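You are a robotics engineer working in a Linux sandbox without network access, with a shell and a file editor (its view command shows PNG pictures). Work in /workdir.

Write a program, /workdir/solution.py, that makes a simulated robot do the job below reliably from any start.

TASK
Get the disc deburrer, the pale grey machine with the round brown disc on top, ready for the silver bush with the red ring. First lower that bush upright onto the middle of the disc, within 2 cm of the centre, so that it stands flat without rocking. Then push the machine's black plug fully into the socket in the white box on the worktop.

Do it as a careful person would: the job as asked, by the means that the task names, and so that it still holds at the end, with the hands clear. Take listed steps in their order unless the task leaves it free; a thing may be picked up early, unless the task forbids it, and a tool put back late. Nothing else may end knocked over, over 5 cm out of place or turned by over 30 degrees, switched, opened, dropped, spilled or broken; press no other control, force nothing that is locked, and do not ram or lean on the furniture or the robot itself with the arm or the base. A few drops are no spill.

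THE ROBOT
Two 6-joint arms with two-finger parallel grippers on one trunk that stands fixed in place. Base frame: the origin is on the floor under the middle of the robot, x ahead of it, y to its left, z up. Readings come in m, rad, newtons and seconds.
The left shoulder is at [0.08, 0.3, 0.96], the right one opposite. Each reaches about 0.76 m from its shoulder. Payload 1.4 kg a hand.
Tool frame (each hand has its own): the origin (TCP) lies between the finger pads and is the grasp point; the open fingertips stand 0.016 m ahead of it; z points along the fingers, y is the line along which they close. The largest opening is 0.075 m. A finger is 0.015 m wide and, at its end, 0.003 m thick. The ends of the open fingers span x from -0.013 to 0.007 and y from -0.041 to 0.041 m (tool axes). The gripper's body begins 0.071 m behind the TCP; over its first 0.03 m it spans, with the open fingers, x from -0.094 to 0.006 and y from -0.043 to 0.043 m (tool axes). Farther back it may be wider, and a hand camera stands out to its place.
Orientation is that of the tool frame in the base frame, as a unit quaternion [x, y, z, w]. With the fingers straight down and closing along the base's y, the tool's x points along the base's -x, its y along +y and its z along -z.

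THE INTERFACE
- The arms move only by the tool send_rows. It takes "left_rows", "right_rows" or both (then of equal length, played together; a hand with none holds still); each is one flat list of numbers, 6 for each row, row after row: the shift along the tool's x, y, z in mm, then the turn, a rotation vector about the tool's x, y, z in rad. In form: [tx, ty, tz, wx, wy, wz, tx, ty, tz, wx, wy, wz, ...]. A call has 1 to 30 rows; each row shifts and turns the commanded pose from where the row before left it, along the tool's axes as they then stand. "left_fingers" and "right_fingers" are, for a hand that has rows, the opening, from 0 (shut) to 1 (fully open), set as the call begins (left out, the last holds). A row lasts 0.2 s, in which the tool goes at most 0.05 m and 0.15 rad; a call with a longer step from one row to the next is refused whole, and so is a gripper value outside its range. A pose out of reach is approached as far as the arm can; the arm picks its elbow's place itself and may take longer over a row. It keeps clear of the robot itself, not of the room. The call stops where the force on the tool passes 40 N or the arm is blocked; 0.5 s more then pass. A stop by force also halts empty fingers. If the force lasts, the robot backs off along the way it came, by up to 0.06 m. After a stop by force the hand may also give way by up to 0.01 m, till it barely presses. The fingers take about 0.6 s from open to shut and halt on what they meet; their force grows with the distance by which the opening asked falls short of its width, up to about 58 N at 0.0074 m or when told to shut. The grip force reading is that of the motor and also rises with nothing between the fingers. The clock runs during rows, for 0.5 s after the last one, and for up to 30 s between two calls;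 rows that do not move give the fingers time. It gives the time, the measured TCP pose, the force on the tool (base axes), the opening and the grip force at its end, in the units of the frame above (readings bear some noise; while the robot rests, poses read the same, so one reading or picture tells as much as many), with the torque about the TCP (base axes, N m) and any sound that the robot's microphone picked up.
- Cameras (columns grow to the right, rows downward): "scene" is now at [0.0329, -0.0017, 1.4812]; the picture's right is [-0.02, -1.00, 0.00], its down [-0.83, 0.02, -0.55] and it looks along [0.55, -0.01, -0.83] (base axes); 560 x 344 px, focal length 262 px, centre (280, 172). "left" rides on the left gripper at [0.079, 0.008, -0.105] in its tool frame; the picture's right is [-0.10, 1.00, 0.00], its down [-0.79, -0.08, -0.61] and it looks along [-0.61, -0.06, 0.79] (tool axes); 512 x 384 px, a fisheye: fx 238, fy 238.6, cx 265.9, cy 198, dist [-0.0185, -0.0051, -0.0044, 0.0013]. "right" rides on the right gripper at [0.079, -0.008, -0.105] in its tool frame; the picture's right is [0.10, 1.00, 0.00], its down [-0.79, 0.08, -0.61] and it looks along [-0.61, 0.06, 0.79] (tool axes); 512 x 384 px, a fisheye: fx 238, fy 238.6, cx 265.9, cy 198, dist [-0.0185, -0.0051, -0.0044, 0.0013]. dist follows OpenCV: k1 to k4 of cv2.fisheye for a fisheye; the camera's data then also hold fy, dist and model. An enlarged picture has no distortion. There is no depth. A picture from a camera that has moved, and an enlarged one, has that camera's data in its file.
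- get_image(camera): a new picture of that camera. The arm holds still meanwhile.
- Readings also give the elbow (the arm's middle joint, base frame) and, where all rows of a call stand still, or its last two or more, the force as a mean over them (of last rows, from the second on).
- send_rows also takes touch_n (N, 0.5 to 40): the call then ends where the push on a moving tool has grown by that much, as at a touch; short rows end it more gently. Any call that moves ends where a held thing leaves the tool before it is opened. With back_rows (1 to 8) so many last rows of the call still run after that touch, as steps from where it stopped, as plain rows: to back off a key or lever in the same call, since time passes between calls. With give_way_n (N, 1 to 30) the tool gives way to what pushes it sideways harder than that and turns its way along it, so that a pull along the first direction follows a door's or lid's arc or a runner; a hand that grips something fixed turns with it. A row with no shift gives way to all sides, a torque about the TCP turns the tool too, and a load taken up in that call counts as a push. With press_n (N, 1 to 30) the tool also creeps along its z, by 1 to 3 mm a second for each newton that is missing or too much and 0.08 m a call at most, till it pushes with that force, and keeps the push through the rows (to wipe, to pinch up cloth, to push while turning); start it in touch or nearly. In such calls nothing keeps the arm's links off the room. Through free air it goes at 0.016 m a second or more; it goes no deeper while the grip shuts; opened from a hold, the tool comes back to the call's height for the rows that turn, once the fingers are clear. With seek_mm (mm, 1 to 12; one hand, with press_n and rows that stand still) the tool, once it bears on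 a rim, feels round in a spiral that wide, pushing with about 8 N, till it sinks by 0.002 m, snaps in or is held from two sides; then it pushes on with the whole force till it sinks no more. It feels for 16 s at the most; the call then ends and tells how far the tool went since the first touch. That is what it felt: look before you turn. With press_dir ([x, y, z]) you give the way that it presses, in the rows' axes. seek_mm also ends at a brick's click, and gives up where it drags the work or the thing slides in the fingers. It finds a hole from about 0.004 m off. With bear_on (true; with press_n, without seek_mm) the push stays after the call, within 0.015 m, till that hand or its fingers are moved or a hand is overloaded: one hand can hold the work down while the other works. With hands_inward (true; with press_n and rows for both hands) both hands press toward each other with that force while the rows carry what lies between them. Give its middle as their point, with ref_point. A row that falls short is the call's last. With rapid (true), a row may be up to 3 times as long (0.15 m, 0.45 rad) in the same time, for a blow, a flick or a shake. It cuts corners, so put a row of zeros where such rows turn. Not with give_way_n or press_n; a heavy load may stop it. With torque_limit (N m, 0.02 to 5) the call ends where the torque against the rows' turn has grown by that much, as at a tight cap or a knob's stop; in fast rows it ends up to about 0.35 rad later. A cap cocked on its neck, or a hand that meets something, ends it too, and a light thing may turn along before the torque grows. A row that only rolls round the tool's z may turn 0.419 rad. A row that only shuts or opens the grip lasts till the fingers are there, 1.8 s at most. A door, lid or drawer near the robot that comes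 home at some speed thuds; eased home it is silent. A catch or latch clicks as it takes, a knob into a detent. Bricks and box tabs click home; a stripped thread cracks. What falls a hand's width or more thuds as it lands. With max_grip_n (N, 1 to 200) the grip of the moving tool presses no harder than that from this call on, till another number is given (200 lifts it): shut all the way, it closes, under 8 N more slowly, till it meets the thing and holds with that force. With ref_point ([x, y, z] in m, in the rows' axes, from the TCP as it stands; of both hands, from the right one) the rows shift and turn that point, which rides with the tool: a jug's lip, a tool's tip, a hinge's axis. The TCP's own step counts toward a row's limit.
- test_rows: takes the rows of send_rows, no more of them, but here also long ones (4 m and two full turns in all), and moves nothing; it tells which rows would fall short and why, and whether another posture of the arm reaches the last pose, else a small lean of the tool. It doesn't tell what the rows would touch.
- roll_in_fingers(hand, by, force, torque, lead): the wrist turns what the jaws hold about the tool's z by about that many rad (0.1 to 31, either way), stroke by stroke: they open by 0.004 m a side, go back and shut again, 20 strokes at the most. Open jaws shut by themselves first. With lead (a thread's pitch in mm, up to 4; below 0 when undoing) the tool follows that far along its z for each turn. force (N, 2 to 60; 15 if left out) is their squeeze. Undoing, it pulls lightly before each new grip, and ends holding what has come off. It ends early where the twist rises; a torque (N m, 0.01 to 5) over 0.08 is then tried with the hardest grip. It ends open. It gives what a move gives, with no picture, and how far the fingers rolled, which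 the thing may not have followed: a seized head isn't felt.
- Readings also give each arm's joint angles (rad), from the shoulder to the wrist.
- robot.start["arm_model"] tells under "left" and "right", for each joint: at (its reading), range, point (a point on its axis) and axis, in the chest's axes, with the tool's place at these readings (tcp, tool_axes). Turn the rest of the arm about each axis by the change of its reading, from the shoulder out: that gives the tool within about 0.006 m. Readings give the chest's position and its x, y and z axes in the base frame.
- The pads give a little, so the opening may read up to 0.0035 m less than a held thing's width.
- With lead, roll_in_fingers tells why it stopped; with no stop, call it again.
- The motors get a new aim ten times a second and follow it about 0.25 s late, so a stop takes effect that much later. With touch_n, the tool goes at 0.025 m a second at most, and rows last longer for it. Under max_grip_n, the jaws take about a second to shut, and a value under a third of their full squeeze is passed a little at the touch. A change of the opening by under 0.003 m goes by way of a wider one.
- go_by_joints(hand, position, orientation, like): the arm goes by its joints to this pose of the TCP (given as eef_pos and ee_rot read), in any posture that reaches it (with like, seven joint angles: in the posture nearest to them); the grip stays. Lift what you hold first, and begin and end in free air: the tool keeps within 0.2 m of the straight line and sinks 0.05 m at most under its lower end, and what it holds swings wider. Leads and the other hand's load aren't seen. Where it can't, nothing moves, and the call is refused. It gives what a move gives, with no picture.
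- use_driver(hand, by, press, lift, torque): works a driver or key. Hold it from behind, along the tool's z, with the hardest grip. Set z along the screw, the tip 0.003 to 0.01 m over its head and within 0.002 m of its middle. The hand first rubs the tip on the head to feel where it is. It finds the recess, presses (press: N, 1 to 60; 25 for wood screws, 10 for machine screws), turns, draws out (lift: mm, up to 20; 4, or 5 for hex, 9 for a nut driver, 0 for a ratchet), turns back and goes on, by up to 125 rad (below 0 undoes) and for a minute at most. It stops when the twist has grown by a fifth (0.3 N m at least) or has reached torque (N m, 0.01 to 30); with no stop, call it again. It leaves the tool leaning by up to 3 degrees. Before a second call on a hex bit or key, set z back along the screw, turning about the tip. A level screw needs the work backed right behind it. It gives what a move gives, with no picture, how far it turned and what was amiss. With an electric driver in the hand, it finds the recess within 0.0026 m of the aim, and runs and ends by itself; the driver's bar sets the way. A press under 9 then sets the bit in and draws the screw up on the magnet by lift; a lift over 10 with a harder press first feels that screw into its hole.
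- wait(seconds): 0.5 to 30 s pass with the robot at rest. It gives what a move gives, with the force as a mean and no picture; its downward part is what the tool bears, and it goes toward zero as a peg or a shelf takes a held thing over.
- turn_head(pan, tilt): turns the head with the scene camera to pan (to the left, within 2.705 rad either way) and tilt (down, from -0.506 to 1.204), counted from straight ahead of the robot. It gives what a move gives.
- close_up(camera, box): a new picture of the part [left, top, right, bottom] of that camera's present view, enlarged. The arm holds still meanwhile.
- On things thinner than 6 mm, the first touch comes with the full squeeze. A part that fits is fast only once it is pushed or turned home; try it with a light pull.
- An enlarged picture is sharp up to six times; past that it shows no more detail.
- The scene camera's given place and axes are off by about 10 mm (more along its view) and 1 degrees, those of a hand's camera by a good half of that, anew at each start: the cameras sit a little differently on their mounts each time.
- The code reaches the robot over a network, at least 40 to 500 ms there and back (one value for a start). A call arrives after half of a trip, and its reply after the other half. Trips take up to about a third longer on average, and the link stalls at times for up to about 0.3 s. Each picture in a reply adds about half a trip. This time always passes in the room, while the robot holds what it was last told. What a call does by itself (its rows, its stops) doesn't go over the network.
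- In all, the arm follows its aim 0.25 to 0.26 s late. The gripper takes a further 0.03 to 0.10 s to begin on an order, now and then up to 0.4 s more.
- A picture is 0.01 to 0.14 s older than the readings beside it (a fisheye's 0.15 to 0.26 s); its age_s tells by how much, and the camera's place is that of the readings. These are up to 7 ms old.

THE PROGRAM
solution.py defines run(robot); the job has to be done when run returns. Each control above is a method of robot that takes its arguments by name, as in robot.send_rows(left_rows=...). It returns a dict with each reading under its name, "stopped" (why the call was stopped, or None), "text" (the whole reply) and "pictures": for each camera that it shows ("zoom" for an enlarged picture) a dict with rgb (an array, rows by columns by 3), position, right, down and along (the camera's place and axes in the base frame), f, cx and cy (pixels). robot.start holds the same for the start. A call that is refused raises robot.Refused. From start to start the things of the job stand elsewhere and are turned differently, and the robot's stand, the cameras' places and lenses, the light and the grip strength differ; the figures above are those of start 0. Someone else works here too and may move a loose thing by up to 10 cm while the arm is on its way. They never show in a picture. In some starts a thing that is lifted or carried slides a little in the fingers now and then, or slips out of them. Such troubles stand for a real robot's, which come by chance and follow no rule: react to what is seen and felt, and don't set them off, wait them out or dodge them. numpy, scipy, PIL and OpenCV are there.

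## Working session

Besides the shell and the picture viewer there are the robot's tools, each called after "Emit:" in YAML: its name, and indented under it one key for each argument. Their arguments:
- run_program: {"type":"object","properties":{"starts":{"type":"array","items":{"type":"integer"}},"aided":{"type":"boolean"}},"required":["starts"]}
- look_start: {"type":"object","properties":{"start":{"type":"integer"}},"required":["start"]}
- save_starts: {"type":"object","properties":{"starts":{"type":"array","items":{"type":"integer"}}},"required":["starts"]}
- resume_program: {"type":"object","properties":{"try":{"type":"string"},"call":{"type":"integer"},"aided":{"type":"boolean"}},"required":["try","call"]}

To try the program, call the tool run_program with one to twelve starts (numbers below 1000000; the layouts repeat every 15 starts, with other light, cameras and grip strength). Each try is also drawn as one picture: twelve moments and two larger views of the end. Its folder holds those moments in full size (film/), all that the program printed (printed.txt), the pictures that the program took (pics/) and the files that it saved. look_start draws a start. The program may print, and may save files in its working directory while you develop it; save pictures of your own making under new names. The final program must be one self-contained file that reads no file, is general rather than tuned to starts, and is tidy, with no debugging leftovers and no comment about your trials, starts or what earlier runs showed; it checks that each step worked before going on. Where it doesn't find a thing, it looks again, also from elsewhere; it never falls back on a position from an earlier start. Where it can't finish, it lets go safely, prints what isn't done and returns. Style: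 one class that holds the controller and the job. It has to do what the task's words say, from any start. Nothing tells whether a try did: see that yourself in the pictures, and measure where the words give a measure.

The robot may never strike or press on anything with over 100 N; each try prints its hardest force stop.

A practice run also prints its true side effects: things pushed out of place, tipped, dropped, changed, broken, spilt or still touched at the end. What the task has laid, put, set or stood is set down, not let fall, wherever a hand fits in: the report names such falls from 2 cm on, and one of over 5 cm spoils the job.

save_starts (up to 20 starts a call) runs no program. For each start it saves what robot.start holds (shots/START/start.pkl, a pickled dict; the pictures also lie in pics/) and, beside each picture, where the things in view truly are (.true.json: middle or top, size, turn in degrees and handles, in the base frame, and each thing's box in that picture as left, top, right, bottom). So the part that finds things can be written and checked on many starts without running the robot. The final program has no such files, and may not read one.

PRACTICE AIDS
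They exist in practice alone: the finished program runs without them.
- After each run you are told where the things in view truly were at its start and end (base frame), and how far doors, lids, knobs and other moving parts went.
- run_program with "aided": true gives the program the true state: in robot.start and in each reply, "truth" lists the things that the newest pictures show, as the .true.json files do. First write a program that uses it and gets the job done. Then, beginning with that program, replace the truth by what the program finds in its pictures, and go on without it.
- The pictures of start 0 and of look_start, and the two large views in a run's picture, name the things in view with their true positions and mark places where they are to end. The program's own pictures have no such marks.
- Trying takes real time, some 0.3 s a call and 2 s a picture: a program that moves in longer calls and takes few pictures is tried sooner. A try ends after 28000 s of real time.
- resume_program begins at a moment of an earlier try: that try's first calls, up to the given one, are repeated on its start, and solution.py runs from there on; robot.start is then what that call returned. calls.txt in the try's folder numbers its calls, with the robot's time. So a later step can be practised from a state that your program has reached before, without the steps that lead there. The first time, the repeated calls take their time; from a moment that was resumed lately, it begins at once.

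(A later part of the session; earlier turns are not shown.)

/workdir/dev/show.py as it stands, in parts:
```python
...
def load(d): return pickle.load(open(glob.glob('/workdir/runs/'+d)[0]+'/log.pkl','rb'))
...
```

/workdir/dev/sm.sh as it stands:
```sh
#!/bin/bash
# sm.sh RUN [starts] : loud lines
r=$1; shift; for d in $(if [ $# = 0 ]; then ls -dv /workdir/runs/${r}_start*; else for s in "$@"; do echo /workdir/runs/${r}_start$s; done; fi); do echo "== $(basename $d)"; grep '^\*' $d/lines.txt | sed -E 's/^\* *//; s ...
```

View /workdir/dev/t.png

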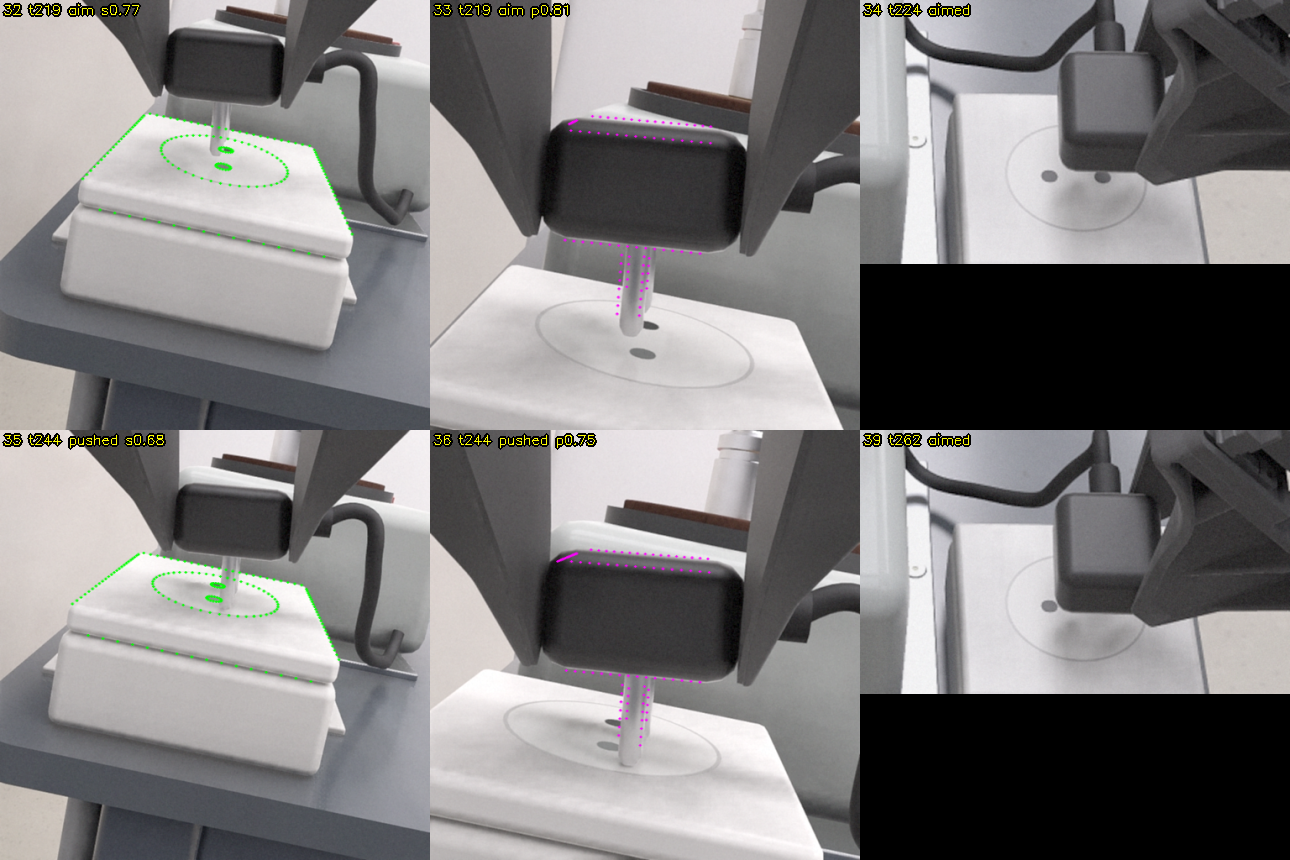

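Emit:
run_program:
  starts: [7,8,9,10,11,12,13,14]
  aided: true

```text
start 7: the program ran to its end; ended at 261 s after 143 calls; force stops 0; side effects: none; picture: runs/048_start7/film.png
truly, at the start (base frame, m): red-ringed short bush middle [0.556, 0.136, 0.899], turned 160.0 degrees; abrasive disc middle [0.597, 0.0, 0.961], turned to 0.0 degrees (shut 0.0, open 360.0); disc deburrer plug middle [0.629, -0.163, 0.891], turned 12.0 degrees; socket middle [0.557, -0.147, 0.898], turned 90.0 degrees; reject bin middle [0.64, 0.26, 0.915], turned 90.0 degrees; suction head middle [0.595, -0.53, 0.89], turned 90.0 degrees; vent button middle [0.595, -0.53, 0.922], slid to -0.0 (shut 0.0, open 0.003); machined bush middle [0.8, -0.142, 0.902], turned 90.0 degrees; finished part carrier middle [0.8, -0.11, 0.876], turned 90.0 degrees
truly, at the end (base frame, m): red-ringed short bush middle [0.596, -0.001, 0.995], turned 155.0 degrees; abrasive disc middle [0.597, 0.0, 0.961], turned to -5.0 degrees (shut 0.0, open 360.0); disc deburrer plug middle [0.557, -0.147, 0.912], turned 90.0 degrees; socket middle [0.557, -0.147, 0.898], turned 90.0 degrees; reject bin middle [0.64, 0.26, 0.915], turned 90.0 degrees; disc deburrer cord middle [0.623, -0.131, 0.892]; vent button middle [0.595, -0.53, 0.922], slid to -0.0 (shut 0.0, open 0.003); suction head middle [0.595, -0.53, 0.89], turned 90.0 degrees; machined bush middle [0.8, -0.142, 0.902], turned 90.0 degrees
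truly, parts that move: abrasive disc turns from 0 (shut) to 360 (open) degrees: 0 at the start, -5 to 0 on the way, -5 at the end; vent button slides from 0 (shut) to 3 (open) mm: -0 at the start, -0 to -0 on the way, -0 at the end; parts scale tare button slides from 0 (shut) to 2 (open) mm: -0 at the start, -0 to -0 on the way, -0 at the end

start 8: the program ran to its end; ended at 394 s after 242 calls; force stops 0; side effects: none; picture: runs/048_start8/film.png
truly, at the start (base frame, m): red-ringed short bush middle [0.485, 0.13, 0.899], turned 33.0 degrees; abrasive disc middle [0.547, 0.0, 0.961], turned to 0.0 degrees (shut 0.0, open 360.0); disc deburrer plug middle [0.592, -0.152, 0.892], turned -133.0 degrees; socket middle [0.507, -0.147, 0.898], turned 90.0 degrees; disc deburrer cord middle [0.59, -0.129, 0.891]; suction head middle [0.545, -0.53, 0.89], turned 90.0 degrees; vent button middle [0.545, -0.53, 0.922], slid to -0.0 (shut 0.0, open 0.003); reject bin middle [0.59, 0.26, 0.915], turned 90.0 degrees; machined bush middle [0.75, -0.142, 0.902], turned 90.0 degrees; finished part carrier middle [0.75, -0.11, 0.876], turned 90.0 degrees; square cover plate middle [0.826, -0.31, 0.871], turned 86.0 degrees; square cover plate middle [0.828, -0.415, 0.871], turned 91.0 degrees; machined bush middle [0.818, -0.142, 0.902], turned 90.0 degrees
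truly, at the end (base frame, m): red-ringed short bush middle [0.55, 0.001, 0.995], turned 37.0 degrees; abrasive disc middle [0.547, 0.0, 0.961], turned to -1.1 degrees (shut 0.0, open 360.0); disc deburrer plug middle [0.575, -0.159, 0.889], turned -166.0 degrees; socket middle [0.507, -0.147, 0.898], turned 90.0 degrees; reject bin middle [0.59, 0.26, 0.915], turned 90.0 degrees; disc deburrer cord middle [0.584, -0.127, 0.904]; suction head middle [0.545, -0.53, 0.89], turned 90.0 degrees; machined bush middle [0.75, -0.142, 0.902], turned 90.0 degrees; finished part carrier middle [0.75, -0.11, 0.876], turned 90.0 degrees; lid middle [0.83, 0.27, 0.933], turned 90.0 degrees; square cover plate middle [0.826, -0.31, 0.871], turned 86.0 degrees; machined bush middle [0.818, -0.142, 0.902], turned 90.0 degrees; sample tin middle [0.83, 0.27, 0.9], turned 90.0 degrees; square cover plate middle [0.828, -0.415, 0.871], turned 91.0 degrees
truly, parts that move: abrasive disc turns from 0 (shut) to 360 (open) degrees: 0 at the start, -1.8 to 0 on the way, -1.1 at the end; vent button slides from 0 (shut) to 3 (open) mm: -0 at the start, -0 to -0 on the way, -0 at the end
the plug is not to be seen

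start 9: the program ran to its end; ended at 249 s after 155 calls; force stops 0; side effects: none; picture: runs/048_start9/film.png
truly, at the start (base frame, m): red-ringed short bush middle [0.541, 0.029, 0.899], turned 176.0 degrees; abrasive disc middle [0.597, -0.1, 0.961], turned to 0.0 degrees (shut 0.0, open 360.0); disc deburrer plug middle [0.66, -0.245, 0.891], turned -27.0 degrees; socket middle [0.557, -0.247, 0.898], turned 90.0 degrees; disc deburrer cord middle [0.649, -0.238, 0.887]; reject bin middle [0.64, 0.16, 0.915], turned 90.0 degrees; suction head middle [0.595, -0.63, 0.89], turned 90.0 degrees; vent button middle [0.595, -0.63, 0.922], slid to -0.0 (shut 0.0, open 0.003); machined bush middle [0.8, -0.242, 0.902], turned 90.0 degrees; finished part carrier middle [0.8, -0.21, 0.876], turned 90.0 degrees
truly, at the end (base frame, m): red-ringed short bush middle [0.591, -0.095, 0.995], turned -173.0 degrees; abrasive disc middle [0.597, -0.1, 0.961], turned to 8.0 degrees (shut 0.0, open 360.0); disc deburrer plug middle [0.557, -0.247, 0.912], turned 90.0 degrees; socket middle [0.557, -0.247, 0.898], turned 90.0 degrees; disc deburrer cord middle [0.616, -0.222, 0.903]; reject bin middle [0.64, 0.16, 0.915], turned 90.0 degrees; vent button middle [0.595, -0.63, 0.922], slid to -0.0 (shut 0.0, open 0.003); machined bush middle [0.8, -0.242, 0.902], turned 90.0 degrees; suction head middle [0.595, -0.63, 0.89], turned 90.0 degrees; finished part carrier middle [0.8, -0.21, 0.876], turned 90.0 degrees
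truly, parts that move: abrasive disc turns from 0 (shut) to 360 (open) degrees: 0 at the start, 0 to 8 on the way, 8 at the end; vent button slides from 0 (shut) to 3 (open) mm: -0 at the start, -0 to -0 on the way, -0 at the end; parts scale tare button slides from 0 (shut) to 2 (open) mm: -0 at the start, -0 to -0 on the way, -0 at the end

start 10: the program ran to its end; ended at 233 s after 146 calls; force stops 0; side effects: none; picture: runs/048_start10/film.png
truly, at the start (base frame, m): red-ringed short bush middle [0.524, 0.077, 0.899], turned 143.0 degrees; abrasive disc middle [0.547, -0.05, 0.961], turned to 0.0 degrees (shut 0.0, open 360.0); disc deburrer plug middle [0.599, -0.232, 0.891], turned 114.0 degrees; socket middle [0.507, -0.197, 0.898], turned 90.0 degrees; disc deburrer cord middle [0.617, -0.189, 0.887]; reject bin middle [0.59, 0.21, 0.915], turned 90.0 degrees; suction head middle [0.545, -0.58, 0.89], turned 90.0 degrees; vent button middle [0.545, -0.58, 0.922], slid to -0.0 (shut 0.0, open 0.003); machined bush middle [0.75, -0.192, 0.902], turned 90.0 degrees; finished part carrier middle [0.75, -0.16, 0.876], turned 90.0 degrees; square cover plate middle [0.826, -0.36, 0.871], turned 86.0 degrees; machined bush middle [0.818, -0.192, 0.902], turned 90.0 degrees
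truly, at the end (base frame, m): red-ringed short bush middle [0.539, -0.045, 0.995], turned 153.0 degrees; abrasive disc middle [0.547, -0.05, 0.961], turned to 0.1 degrees (shut 0.0, open 360.0); disc deburrer plug middle [0.507, -0.197, 0.912], turned 90.0 degrees; socket middle [0.507, -0.197, 0.898], turned 90.0 degrees; reject bin middle [0.59, 0.21, 0.915], turned 90.0 degrees; disc deburrer cord middle [0.572, -0.181, 0.896]; vent button middle [0.545, -0.58, 0.922], slid to -0.0 (shut 0.0, open 0.003); suction head middle [0.545, -0.58, 0.89], turned 90.0 degrees; machined bush middle [0.75, -0.192, 0.902], turned 90.0 degrees; finished part carrier middle [0.75, -0.16, 0.876], turned 90.0 degrees
truly, parts that move: abrasive disc turns from 0 (shut) to 360 (open) degrees: 0 at the start, 0 to 0.1 on the way, 0.1 at the end; vent button slides from 0 (shut) to 3 (open) mm: -0 at the start, -0 to -0 on the way, -0 at the end; parts scale tare button slides from 0 (shut) to 2 (open) mm: -0 at the start, -0 to -0 on the way, -0 at the end

start 11: the program ran to its end; ended at 21 s after 16 calls; force stops 0; side effects: none; picture: runs/048_start11/film.png
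truly, at the start (base frame, m): red-ringed short bush middle [0.511, 0.219, 0.899], turned 3.0 degrees; abrasive disc middle [0.597, 0.0, 0.961], turned to 0.0 degrees (shut 0.0, open 360.0); disc deburrer plug middle [0.666, -0.121, 0.891], turned -148.0 degrees; socket middle [0.557, -0.147, 0.898], turned 90.0 degrees; reject bin middle [0.64, 0.26, 0.915], turned 90.0 degrees; suction head middle [0.595, -0.53, 0.89], turned 90.0 degrees; disc deburrer cord middle [0.642, -0.119, 0.892]; vent button middle [0.595, -0.53, 0.922], slid to -0.0 (shut 0.0, open 0.003); machined bush middle [0.8, -0.142, 0.902], turned 90.0 degrees; finished part carrier middle [0.8, -0.11, 0.876], turned 90.0 degrees
truly, at the end (base frame, m): red-ringed short bush middle [0.511, 0.219, 0.899], turned 3.0 degrees; abrasive disc middle [0.597, 0.0, 0.961], turned to 0.0 degrees (shut 0.0, open 360.0); disc deburrer plug middle [0.666, -0.121, 0.891], turned -148.0 degrees; socket middle [0.557, -0.147, 0.898], turned 90.0 degrees; reject bin middle [0.64, 0.26, 0.915], turned 90.0 degrees; suction head middle [0.595, -0.53, 0.89], turned 90.0 degrees; disc deburrer cord middle [0.642, -0.119, 0.892]; vent button middle [0.595, -0.53, 0.922], slid to -0.0 (shut 0.0, open 0.003); machined bush middle [0.8, -0.142, 0.902], turned 90.0 degrees; finished part carrier middle [0.8, -0.11, 0.876], turned 90.0 degrees
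truly, parts that move: abrasive disc turns from 0 (shut) to 360 (open) degrees: 0 at the start, 0 to 0 on the way, 0 at the end; vent button slides from 0 (shut) to 3 (open) mm: -0 at the start, -0 to -0 on the way, -0 at the end
the bush is not to be seen

start 12: the program ran to its end; ended at 239 s after 135 calls; force stops 0; side effects: none; picture: runs/048_start12/film.png
truly, at the start (base frame, m): red-ringed short bush middle [0.524, 0.12, 0.899], turned -163.0 degrees; abrasive disc middle [0.597, 0.0, 0.961], turned to 0.0 degrees (shut 0.0, open 360.0); disc deburrer plug middle [0.671, -0.136, 0.891], turned 96.0 degrees; socket middle [0.557, -0.147, 0.898], turned 90.0 degrees; reject bin middle [0.64, 0.26, 0.915], turned 90.0 degrees; suction head middle [0.595, -0.53, 0.89], turned 90.0 degrees; vent button middle [0.595, -0.53, 0.922], slid to -0.0 (shut 0.0, open 0.003); machined bush middle [0.8, -0.142, 0.902], turned 90.0 degrees; finished part carrier middle [0.8, -0.11, 0.876], turned 90.0 degrees
truly, at the end (base frame, m): red-ringed short bush middle [0.591, 0.004, 0.995], turned -128.0 degrees; abrasive disc middle [0.597, 0.0, 0.961], turned to -0.1 degrees (shut 0.0, open 360.0); disc deburrer plug middle [0.557, -0.147, 0.912], turned 90.0 degrees; socket middle [0.557, -0.147, 0.898], turned 90.0 degrees; reject bin middle [0.64, 0.26, 0.915], turned 90.0 degrees; disc deburrer cord middle [0.626, -0.132, 0.895]; vent button middle [0.595, -0.53, 0.922], slid to -0.0 (shut 0.0, open 0.003); suction head middle [0.595, -0.53, 0.89], turned 90.0 degrees; machined bush middle [0.8, -0.142, 0.902], turned 90.0 degrees
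truly, parts that move: abrasive disc turns from 0 (shut) to 360 (open) degrees: 0 at the start, -0.1 to 0 on the way, -0.1 at the end; vent button slides from 0 (shut) to 3 (open) mm: -0 at the start, -0 to -0 on the way, -0 at the end; parts scale tare button slides from 0 (shut) to 2 (open) mm: -0 at the start, -0 to -0 on the way, -0 at the end

start 13: the program ran to its end; ended at 415 s after 228 calls; force stops 1, the hardest at 40 N; side effects: none; picture: runs/048_start13/film.png
truly, at the start (base frame, m): red-ringed short bush middle [0.568, 0.098, 0.899], turned 152.0 degrees; abrasive disc middle [0.647, -0.05, 0.961], turned to 0.0 degrees (shut 0.0, open 360.0); disc deburrer plug middle [0.713, -0.201, 0.891], turned 3.0 degrees; socket middle [0.607, -0.197, 0.898], turned 90.0 degrees; reject bin middle [0.69, 0.21, 0.915], turned 90.0 degrees; suction head middle [0.645, -0.58, 0.89], turned 90.0 degrees; vent button middle [0.645, -0.58, 0.922], slid to -0.0 (shut 0.0, open 0.003)
truly, at the end (base frame, m): red-ringed short bush middle [0.643, -0.049, 0.995], turned 76.0 degrees; abrasive disc middle [0.647, -0.05, 0.961], turned to 6.4 degrees (shut 0.0, open 360.0); disc deburrer plug middle [0.607, -0.197, 0.912], turned 90.0 degrees; socket middle [0.607, -0.197, 0.898], turned 90.0 degrees; reject bin middle [0.69, 0.21, 0.915], turned 90.0 degrees; disc deburrer cord middle [0.671, -0.177, 0.893]; vent button middle [0.645, -0.58, 0.922], slid to -0.0 (shut 0.0, open 0.003); suction head middle [0.645, -0.58, 0.89], turned 90.0 degrees
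truly, parts that move: abrasive disc turns from 0 (shut) to 360 (open) degrees: 0 at the start, 0 to 6.6 on the way, 6.4 at the end; vent button slides from 0 (shut) to 3 (open) mm: -0 at the start, -0 to -0 on the way, -0 at the end; parts scale tare button slides from 0 (shut) to 2 (open) mm: -0 at the start, -0 to -0 on the way, -0 at the end

start 14: the program ran to its end; ended at 151 s after 95 calls; force stops 0; side effects: none; picture: runs/048_start14/film.png
truly, at the start (base frame, m): red-ringed short bush middle [0.5, 0.163, 0.899], turned 71.0 degrees; abrasive disc middle [0.547, 0.0, 0.961], turned to 0.0 degrees (shut 0.0, open 360.0); disc deburrer plug middle [0.594, -0.179, 0.891], turned -77.0 degrees; socket middle [0.507, -0.147, 0.898], turned 90.0 degrees; disc deburrer cord middle [0.583, -0.143, 0.89]; suction head middle [0.545, -0.53, 0.89], turned 90.0 degrees; vent button middle [0.545, -0.53, 0.922], slid to -0.0 (shut 0.0, open 0.003); reject bin middle [0.59, 0.26, 0.915], turned 90.0 degrees; machined bush middle [0.75, -0.142, 0.902], turned 90.0 degrees; finished part carrier middle [0.75, -0.11, 0.876], turned 90.0 degrees; square cover plate middle [0.826, -0.31, 0.871], turned 86.0 degrees; square cover plate middle [0.828, -0.415, 0.871], turned 91.0 degrees; black nest plate middle [0.449, -0.737, 0.8], turned 90.0 degrees; machined bush middle [0.818, -0.142, 0.902], turned 90.0 degrees
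truly, at the end (base frame, m): red-ringed short bush middle [0.543, 0.001, 0.995], turned 61.0 degrees; abrasive disc middle [0.547, 0.0, 0.961], turned to -0.3 degrees (shut 0.0, open 360.0); disc deburrer plug middle [0.586, -0.216, 0.866], turned -160.0 degrees; socket middle [0.507, -0.147, 0.898], turned 90.0 degrees; reject bin middle [0.59, 0.26, 0.915], turned 90.0 degrees; disc deburrer cord middle [0.589, -0.146, 0.888]; suction head middle [0.545, -0.53, 0.89], turned 90.0 degrees; machined bush middle [0.75, -0.142, 0.902], turned 90.0 degrees; finished part carrier middle [0.75, -0.11, 0.876], turned 90.0 degrees; square cover plate middle [0.826, -0.31, 0.871], turned 86.0 degrees; machined bush middle [0.818, -0.142, 0.902], turned 90.0 degrees; square cover plate middle [0.828, -0.415, 0.871], turned 91.0 degrees
truly, parts that move: abrasive disc turns from 0 (shut) to 360 (open) degrees: 0 at the start, -0.6 to 0 on the way, -0.3 at the end; vent button slides from 0 (shut) to 3 (open) mm: -0 at the start, -0 to -0 on the way, -0 at the end; parts scale tare button slides from 0 (shut) to 2 (open) mm: -0 at the start, -0 to -0 on the way, -0 at the end
the plug is not to be seen
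```

```bash
cd /workdir/dev
bash sm.sh 048 8 14 13
```

```text
== 048_start8
13 bush from head [-59.6 133.7 -97.9] T [-62 130 29] yaw 33 tilt 0
13 plan bush 0.14 [-45] 55
54 bush from head [4.5 1.3 0.5] T [3 1 125] yaw 37 tilt 0
65 plan e 137 swivel -53 lean 35 h -5 yaw 0 roll 5 az 84 open 67 cost 1.87 [0.5 0.3 7.8] 18539
71 plan e 135 swivel -53 lean 40 h -4 yaw 0 roll 5 az 82 open 67 cost 1.71 [0.5 0.4 7.8] 20174
85 width 52.8 for 52.8 T [84 -5 -16] yaw -134 tilt 5
88 seating 0.55
110 aimed [0.6 -0.8 6.4] T [2 -4 29] yaw 89 tilt 1
118 pushed [-1.9 3.1 -1.8] sunk 3.2 T [0 0 19] yaw 89 tilt 1
129 aimed [2.9 -4.5 0.9] T [4 -7 22] yaw 89 tilt 0
137 pushed [4.1 3 0.3] sunk -0 T [5 0 22] yaw 89 tilt 2
148 aimed [0.1 -5.7 3 ] T [1 -8 24] yaw 89 tilt 0
156 pushed [-1.7 3 -1.2] sunk 2.6 T [0 0 20] yaw 90 tilt 2
168 aimed [2.9 -5.9 0.5] T [4 -7 22] yaw 89 tilt 0
176 pushed [5 -3.6 -0.1] sunk -1.9 T [5 -5 22] yaw 89 tilt 1
190 aimed [-0.3 -4.3 0.7] T [1 -6 22] yaw 89 tilt 0
198 pushed [3.3 -1 -0.2] sunk -0.8 T [4 -3 22] yaw 89 tilt 2
210 aimed [-2.2 -3.4 1.2] T [-1 -5 22] yaw 90 tilt 0
218 pushed [-1 3.1 -0.9] sunk 2 T [0 1 20] yaw 89 tilt 2
231 stand T [82 -6 -18] yaw -137 tilt 8
232 open T [80 -4 -17] yaw -143 tilt 25
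242 GAVE UP the plug is not to be seen
== 048_start14
13 bush from head [-43.9 167.9 -97.4] T [-47 163 29] yaw 71 tilt 0
13 plan bush 0.2 [25] 60
54 bush from head [-2.8 1.3 0.5] T [-4 1 125] yaw 61 tilt 0
65 plan e 193 swivel -90 lean 0 h -6 yaw 0 roll 5 az 103 open 53 cost 1.51 [24 0 10] 9870
70 plan e 193 swivel -90 lean 0 h -9 yaw 0 roll 5 az 103 open 53 cost 1.23 [27.3 0 7 ] 9870
84 width 23 for 39.4 T [94 -77 -37] yaw -90 tilt 80
85 open T [85 -74 -35] yaw -140 tilt 42
95 GAVE UP the plug is not to be seen
== 048_start13
13 bush from head [-82 145.1 -96.8] T [-79 148 29] yaw 152 tilt 0
13 plan bush 0.13 [-10] 70
18 failed 0.0451 T [-79 148 29] yaw 152 tilt 0
24 bush from head [-81.8 145.1 -96.9] T [-79 148 29] yaw 152 tilt 0
24 plan bush 0.13 [-10] 70
41 left True None ['heard: thud']
43 failed 0 T [-69 168 29] yaw 116 tilt 0
49 bush from head [-73.9 165.5 -96.3] T [-69 168 29] yaw 116 tilt 0
49 plan bush 0.16 [30] 70
68 left False the held thing left the tool; the commanded pose is no []
68 failed 0 T [-68 172 29] yaw 111 tilt 0
74 bush from head [-71.5 168.9 -97 ] T [-68 172 29] yaw 111 tilt 0
74 plan bush 0.18 [30] 70
114 bush from head [-2.3 0.4 -0.6] T [-4 1 125] yaw 76 tilt 0
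125 plan e -88 swivel 90 lean 45 h -6 yaw 0 roll 0 az 2 open 51 cost 3.37 [-22.2 0 5.2] 24116
131 plan e -88 swivel 90 lean 45 h -3 yaw 0 roll 0 az 2 open 51 cost 3.47 [-22.1 0 8.2] 23737
148 width 39.3 for 39.4 T [105 -3 -18] yaw 2 tilt 1
151 seating 2.42
166 aimed [15.1 -1.3 11.6] T [9 0 32] yaw 89 tilt 16
175 pushed [-10.9 -0.9 0.5] sunk -0 T [-14 0 22] yaw 88 tilt 9
189 aimed [10.7 -3.3 5.2] T [3 -2 26] yaw 88 tilt 13
198 pushed [0.9 -2.6 -4.6] sunk 5.6 T [-3 -1 17] yaw 89 tilt 11
199 open T [-3 -1 17] yaw 89 tilt 11
205 sunk 7.5
216 tip [1.9 0.8 30 ] T [-2 -1 15] yaw 90 tilt 6
217 right False the arm was blocked ['heard: snap']
217 pressed [-12.0, -0.7, -1.8] [12.5 4.9 19.6] T [0 0 3] yaw 90 tilt 0
219 open T [0 0 3] yaw 90 tilt 0
224 sunk 21.0
224 DONE T [0 0 3] yaw 90 tilt 0
225 right False the force on the tool passed its limit at 40 N (the r []
```

```bash
cd /workdir/dev; sed -n '/^\* 65/,$p' ../runs/048_start14/lines.txt | cut -c1-150; python3 - <<'E'
import pickle
for s in (14,11):
    L=pickle.load(open('/workdir/runs/048_start%d/log.pkl'%s,'rb'))
    print([(e['pic'],e['fn'][5:9],e['tag'],round(e['t'])) for e in L['log']][-14:])
E
python3 show.py 430 '048_start14@-11,-9,-7,-6,-1' '048_start11@-4'
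```

```text
* 65  88.2 plan e 193 swivel -90 lean 0 h -6 yaw 0 roll 5 az 103 open 53 gap 5.5 short 0.0 seat 0.11 cost 1.51 [24.  0. 10.] 9870
  67  99.9 settle right True 0 [ 0.3 -0.7  3.3  0.8 -0.5 -0.6] lead [ 0.2  0.8 -3.4 -0.8  0.5  0.5]
  69 102.5 bearings right False 0.28 1.00 [0. 0. 0. 0. 0. 0.]
  70 102.5 plug hover 0.67 0.68 w28 [ 89.3 -30.8 -18.3] yaw -76 tilt 8 TRUE [ 87. -32. -18.] yaw -77.0 tilt 7
* 70 102.5 plan e 193 swivel -90 lean 0 h -9 yaw 0 roll 5 az 103 open 53 gap 5.2 short 0.0 seat 0.15 cost 1.23 [27.3  0.   7. ] 9870
  74 117.8 settle right True 3 [ 1.   0.3 -0.9  0.1  0.2  0.1] lead [ 1.2  0.1  6.6  0.4 -1.  -0.2]
  76 119.0 bearings right False 0.21 1.00 [0. 0. 0. 0. 0. 0.]
  77 119.0 plug low 0.65 0.70 w28 [ 89.6 -30.7 -18.9] yaw -75 tilt 10 TRUE [ 87. -32. -18.] yaw -77.0 tilt 7
  78 123.4 settle right True 1 [-1.  -0.   2.7  0.2 -0.1  0.1] lead [ 1.9  0.1  7.   0.2 -0.9 -0.2]
  81 127.0 settle right True 3 [-1.2 -1.2 -0.3 -0.4  0.6 -0.1] lead [ 1.6  0.2 -3.6  0.3  0.  -0. ]
  81 127.0 at TRUE [ 85. -69. -34.] yaw -146.0 tilt 38
* 84 130.4 width 23.0 for 39.4 TRUE [ 94. -77. -37.] yaw -90.0 tilt 80
* 85 132.0 open TRUE [ 85. -74. -35.] yaw -140.0 tilt 42
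  90 143.8 bearings right True 0.84 0.45 [-0.5 -3.9 -0.4 -0.6 -0.1 -0. ]
  91 143.8 plug left 0.31 0.13 w4 [ 0.7  0.4 10.8] yaw 90 tilt 5 TRUE [ 79. -69. -43.] yaw -160.0 tilt 26
  94 150.2 bearings right True 0.81 0.59 [-0.8  2.   0.1  0.6  0.3  0.1]
  95 150.2 plug head 0.33 0.63 w-1 [ 85.  29. -18.] yaw 179 tilt 3 TRUE [ 79. -69. -43.] yaw -160.0 tilt 26
  95 150.2 plug head 0.43 0.71 w3 [111.3  30.5 -20.4] yaw 178 tilt 59 TRUE [ 79. -69. -43.] yaw -160.0 tilt 26
* 95 150.2 GAVE UP the plug is not to be seen
[(13, 'bush', 'first', 73), (14, 'sock', 'aside', 88), (15, 'plug', 'head', 88), (16, 'plug', 'head2', 88), (17, 'sock', 'hover', 102), (18, 'plug', 'hover', 102), (19, 'sock', 'low', 119), (20, 'plug', 'low', 119), (21, '', 'at', 128), (22, 'sock', 'left', 144), (23, 'plug', 'left', 144), (24, 'sock', 'aside', 150), (25, 'plug', 'head', 150), (25, 'plug', 'head', 150)]
[(0, 'sock', '', 1), (1, 'sock', '', 1), (2, 'mach', '', 1), (3, 'mach', 'first', 17), (4, 'bush', 'first', 17), (5, 'bush', 'first', 17), (6, 'bush', 'first', 17), (7, 'bush', 'first', 17)]
```

View /workdir/dev/t.png

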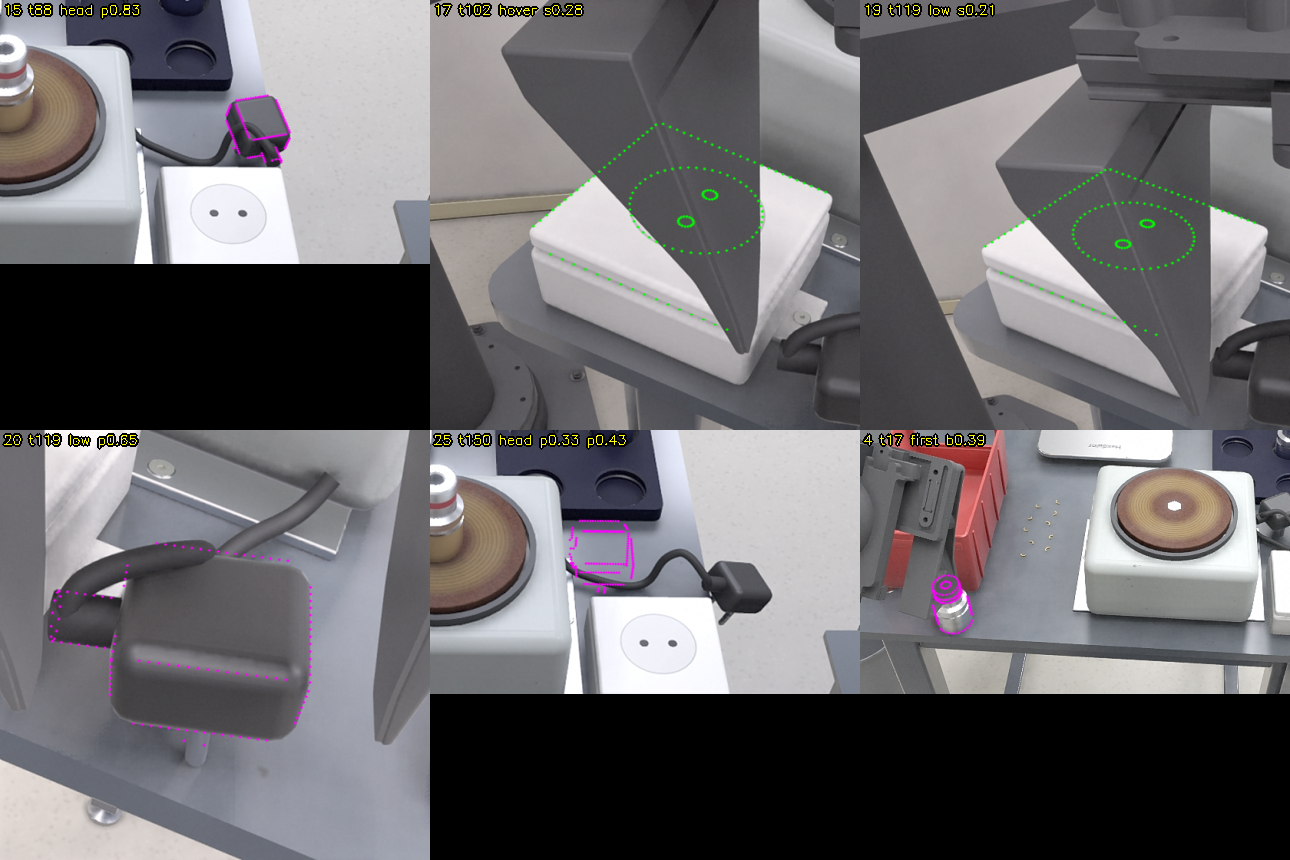

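```bash
cd /workdir/dev; cat dv.py ed.py t_b.py bench.py t_plan.py | cut -c1-220
```

```text
import pickle, sys, time
exec(open('/workdir/dev/p1.py').read()); exec(open('/workdir/dev/p2.py').read()); exec(open('/workdir/dev/p3.py').read())
from ov import tile, gam
from data import truth, pics
np.set_printoptions(precision=2,suppress=True,linewidth=170)
def crop(rgb,cam,c,items,ppm=2.4,n=220,flip=False,g=0.7):
    u=project(cam,c); k=ppm*1000/scale(cam,c)
    M=np.array([[k,0,0],[0,k,0]],float)*(-1 if flip else 1); M[:,2]=n/2-M[:,:2]@u
    im=gam(cv2.warpAffine(rgb,M,(n,n),flags=cv2.INTER_CUBIC),g)
    for shape,P,col in items:
        _,uv,_,_,_,w,_=seen_as(cam,shape,P)
        for q in uv[w>0]@M[:,:2].T+M[:,2]:
            cv2.circle(im,tuple(int(round(x*16)) for x in q),10,col,-1,cv2.LINE_AA,4)
    return im
def yaw(P): return np.degrees(np.arctan2(P[1,0],P[0,0]))
def tune(keys,items,shape,sigma,rounds=3,step=0.0008,reach=0.0015,steps={},**kw):
    """items: [cam,P]"""
    def ev(keep=False):
        tot=0
        for it in items:
            f=fit(it[0],shape,it[1],sigma,reach,prior=it[2] if len(it)>2 else None,**kw); tot+=f['score']
            if keep: it[1]=f['pose']
        return tot/len(items)
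    best=ev(True)
    for r in range(rounds):
        for k in keys:
            for d in(1,-1):
                d*=steps.get(k,step)/2**r; mv=False
                while True:
                    G[k]+=d; s=ev()
                    if s>best+3e-4: best=ev(True); mv=True
                    else: G[k]-=d; break
                if mv: break
        print('%.3f'%best,{k:round(G[k]*1000,2) for k in keys},flush=True)
def sub(f,a,b):
    s=open(f).read(); assert s.count(a)==1,(f,a,s.count(a)); open(f,'w').write(s.replace(a,b))
def between(f,a,b,new):
    s=open(f).read(); i=s.index(a); j=s.index(b,i) if b else len(s); open(f,'w').write(s[:i]+new+s[j:])
exec(open('/workdir/dev/bench.py').read().rsplit("if __name__",1)[0])
exec(open('/workdir/dev/p4.py').read()+open('/workdir/dev/p5.py').read()+open('/workdir/dev/p6.py').read())
def _mm(t): return t
D=pickle.load(open('bench.pkl','rb'))
class J(Job):
    tag=''
    def __init__(s,it):
        s.it=it; s.socket,s.boxes,s.table,s.machine=it['socket'],it['boxes'],it['table'],it['machine']; s.boxes=dict(s.boxes,table=(s.socket @ pose([0.32, 0.15, -0.089]), (0.4, 0.6, 0.05))); s.plug=it['args'][3]
        s.white=dict(right=it['args'][1],scene=it['args'][1])
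    def say(s,*a,**k): pass
    def true(s): return ''
    def where(s,h): return s.it['hand']
    def width(s,h): return s.it['width']
    def socket_bearings(s,*a): pass
    def hand_view(s,*a): c=cam_of(s.it); c['screens']=[]; return c
def one(i):
    it=D[i]; j=J(it); t=it['tag']; sigma=spread((0.005,0.005,0.001),8); t0=time.time()
    if t=='head':
        centre=at(j.socket)+[0.07,0,0]
        for leans in ([(0, 0)], [(0, 45), (50, 100)]):
            j.plug=pose(centre); ok=j.plug_in(j.hand_view(),'scene',j.plug_poses(0.11,0.004,leans),sigma,0)
            if ok: break
    elif t=='head2':
        j.plug=pose(at(truepose(it))+[0.002,0,0]); ok=j.plug_in(j.hand_view(),'scene',j.plug_poses(0.03,0.003,[(0, 0), (10, 45), (50, 100)]),sigma,0)
    elif t in('hover','low'): ok=j.plug_at_hand(0.024 if t=='hover' else 0.008)
    else:
        j.plug_held=inv(it['hand'])@j.plug; ok=j.plug_in_fingers(*dict(lifted=(0.009,30,3),over=(0.006,20,5)).get(t,(0.003,10,5)))
    f=max(ALL,key=lambda f:f['worth'])
    return i,ok,err(it,f['pose']),f['score'],f['worth'],f.get('swollen',0),time.time()-t0,f['pose']
def bench(tags,show=True):
    from multiprocessing import Pool
    ks=[i for i,it in enumerate(D) if it['tag'] in tags and (it['tag'][:4]=='head' or norm(err(it,it['args'][3])[:3])<15) and not (it['run']=='046_start0' and it['pic']>8) and i not in (34,117,118,15,21,124,111,174)]
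    with Pool(2) as p: R=p.map(one,ks,1)
    if not show:
        E=np.array([x[2] for x in R]); print(sys.argv[2:],'ok %d/%d'%(sum(x[1] for x in R),len(R)),'mean',np.round(np.minimum(np.abs(E),10).mean(0),2),'score %.3f'%np.mean([x[3] for x in R]),'min worth',np.round(np.sort(
    for tag in tags:
        r=[x for x in R if D[x[0]]['tag']==tag]
        if not r: continue
        E=np.array([x[2] for x in r]); O=np.array([err(D[x[0]],D[x[0]]['out']['pose']) for x in r])
        print('%-7s n%d ok%d'%(tag,len(r),sum(x[1] for x in r)),'p80',np.round(np.percentile(np.abs(E),80,0),1),'old',np.round(np.percentile(np.abs(O),80,0),1),'swell %.2f t %.1f'%(1000*np.median([x[5] for x in r]),np.me
        for x in r:
            if show and (not x[1] or norm(x[2][:3])>7 or abs(x[2][3])>10): print('   ',x[0],D[x[0]]['run'],x[1],np.round(x[2]),'tilt',D[x[0]]['tilt'],'%.2f w%.0f'%x[3:5])
    pickle.dump(R,open('bench_out.pkl','wb'))
if __name__=='__main__':
    for a in sys.argv[2:]: k,v=a.split('='); G[k]=eval(v)
    bench(sys.argv[1].split(','),len(sys.argv)<3)
exec(open('/workdir/dev/show.py').read().rsplit("if __name__",1)[0])
def collect(runs):
    out=[]
    for d in sorted(sum([glob.glob('/workdir/runs/%s_start*'%r) for r in runs],[])):
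        try: L=load(d.split('/')[-1])
        except Exception as e: continue
        st=L['state']
        if 'T0' not in st or 'socket' not in st['T0']: continue
        S=st['socket']; ref=st['T0']['socket']['centre']
        for e in L['log']:
            if e['fn']!='find_plug' or len(e['args'])<5: continue
            T={t['name']:t for t in e['truth'] or []}.get('disc deburrer plug')
            if not T: continue
            c=np.array(T['centre'])-[ref[0],ref[1],.909]
            mv=[m for m in st['moves'] if m[7]<=e['t']+1e-6 and m[0]=='right']
            out.append(dict(run=d.split('/')[-1],tag=e['tag'],pic=e['pic'],rgb=L['pics'][e['pic']],cam=e['cam'],args=e['args'],out=e['out'],c=c,yaw=T['yaw'],tilt=T.get('tilt',0),socket=S,boxes=st['boxes'],table=st['table
    return out
def cam_of(it):
    return camof(dict(pics=[it['rgb']]),dict(cam=it['cam'],pic=0))
def err(it,P):
    if P is None: return np.full(5,99.)
    d=(apply(P,-0.0103*Z)-at(it['socket']))@axes(it['socket'])-it['c']
    return np.r_[d*1000,(heading(axes(it['socket']).T@P[:3,0])-it['yaw']+180)%360-180,tilt(P)-it['tilt']]
def truepose(it):
    return it['socket']@pose(it['c'],about(Z,it['yaw']))@pose(0.0103*Z)
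if __name__=='__main__':
    D=collect(sys.argv[1:]); pickle.dump(D,open('bench.pkl','wb'))
    import collections
    print(len(D),collections.Counter(it['tag'] for it in D))
    for i,it in enumerate(D):
        e=err(it,it['out']['pose'])
        if (norm(e[:3])>8 or abs(e[3])>12) and it['tag']!='left': print(i,it['run'],it['tag'],it['pic'],np.round(e),'tilt',it['tilt'],'%.2f w%.0f'%(it['out']['score'],it['out'].get('worth',0)))
exec(open('/workdir/dev/show.py').read().split("if __name__")[0])
exec(open('/workdir/dev/p4.py').read()+open('/workdir/dev/p5.py').read()+open('/workdir/dev/p6.py').read())
def _mm(t): return np.round(t * [1000, 1000, 1000, 57.3, 57.3, 57.3][:len(t)], 1)
Job.say=lambda s,*a,**k: print(*a)
lay=[(75,30,-91),(73,-13,-99),(109,7,-55),(94,12,-65),(89,9,-1),(81,-19,141),(95,7,64),(72,-16,-78),(85,-5,137),(103,2,-117),(92,-35,24),(109,26,122),(114,11,6),(106,-4,-87),(87,-32,193)]
def layout(k):
    d={1:'028_start5',5:'028_start5',13:'024_start13',8:'028_start8',10:'033_start10',14:'028_start8',9:'028_start9'}.get(k,'028_start11')
    job=Job.__new__(Job); job.__dict__.update(load(d)["state"]); job.now=job.last; x,y,e=lay[k]
    job.plug=job.socket@pose([x/1000,y/1000,-0.0078],about(Z,90+e)); job.boxes['bush']=(job.machine@pose(0.029*Z),(0.018,0.018,0.029))
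    return job,e
if __name__=='__main__':
  for k in map(int,sys.argv[1:] or range(15)):
    job,e=layout(k); t=time.time(); print('%2d'%k,end=' '); job.plan_plug([])
  print(time.time()-t)
```

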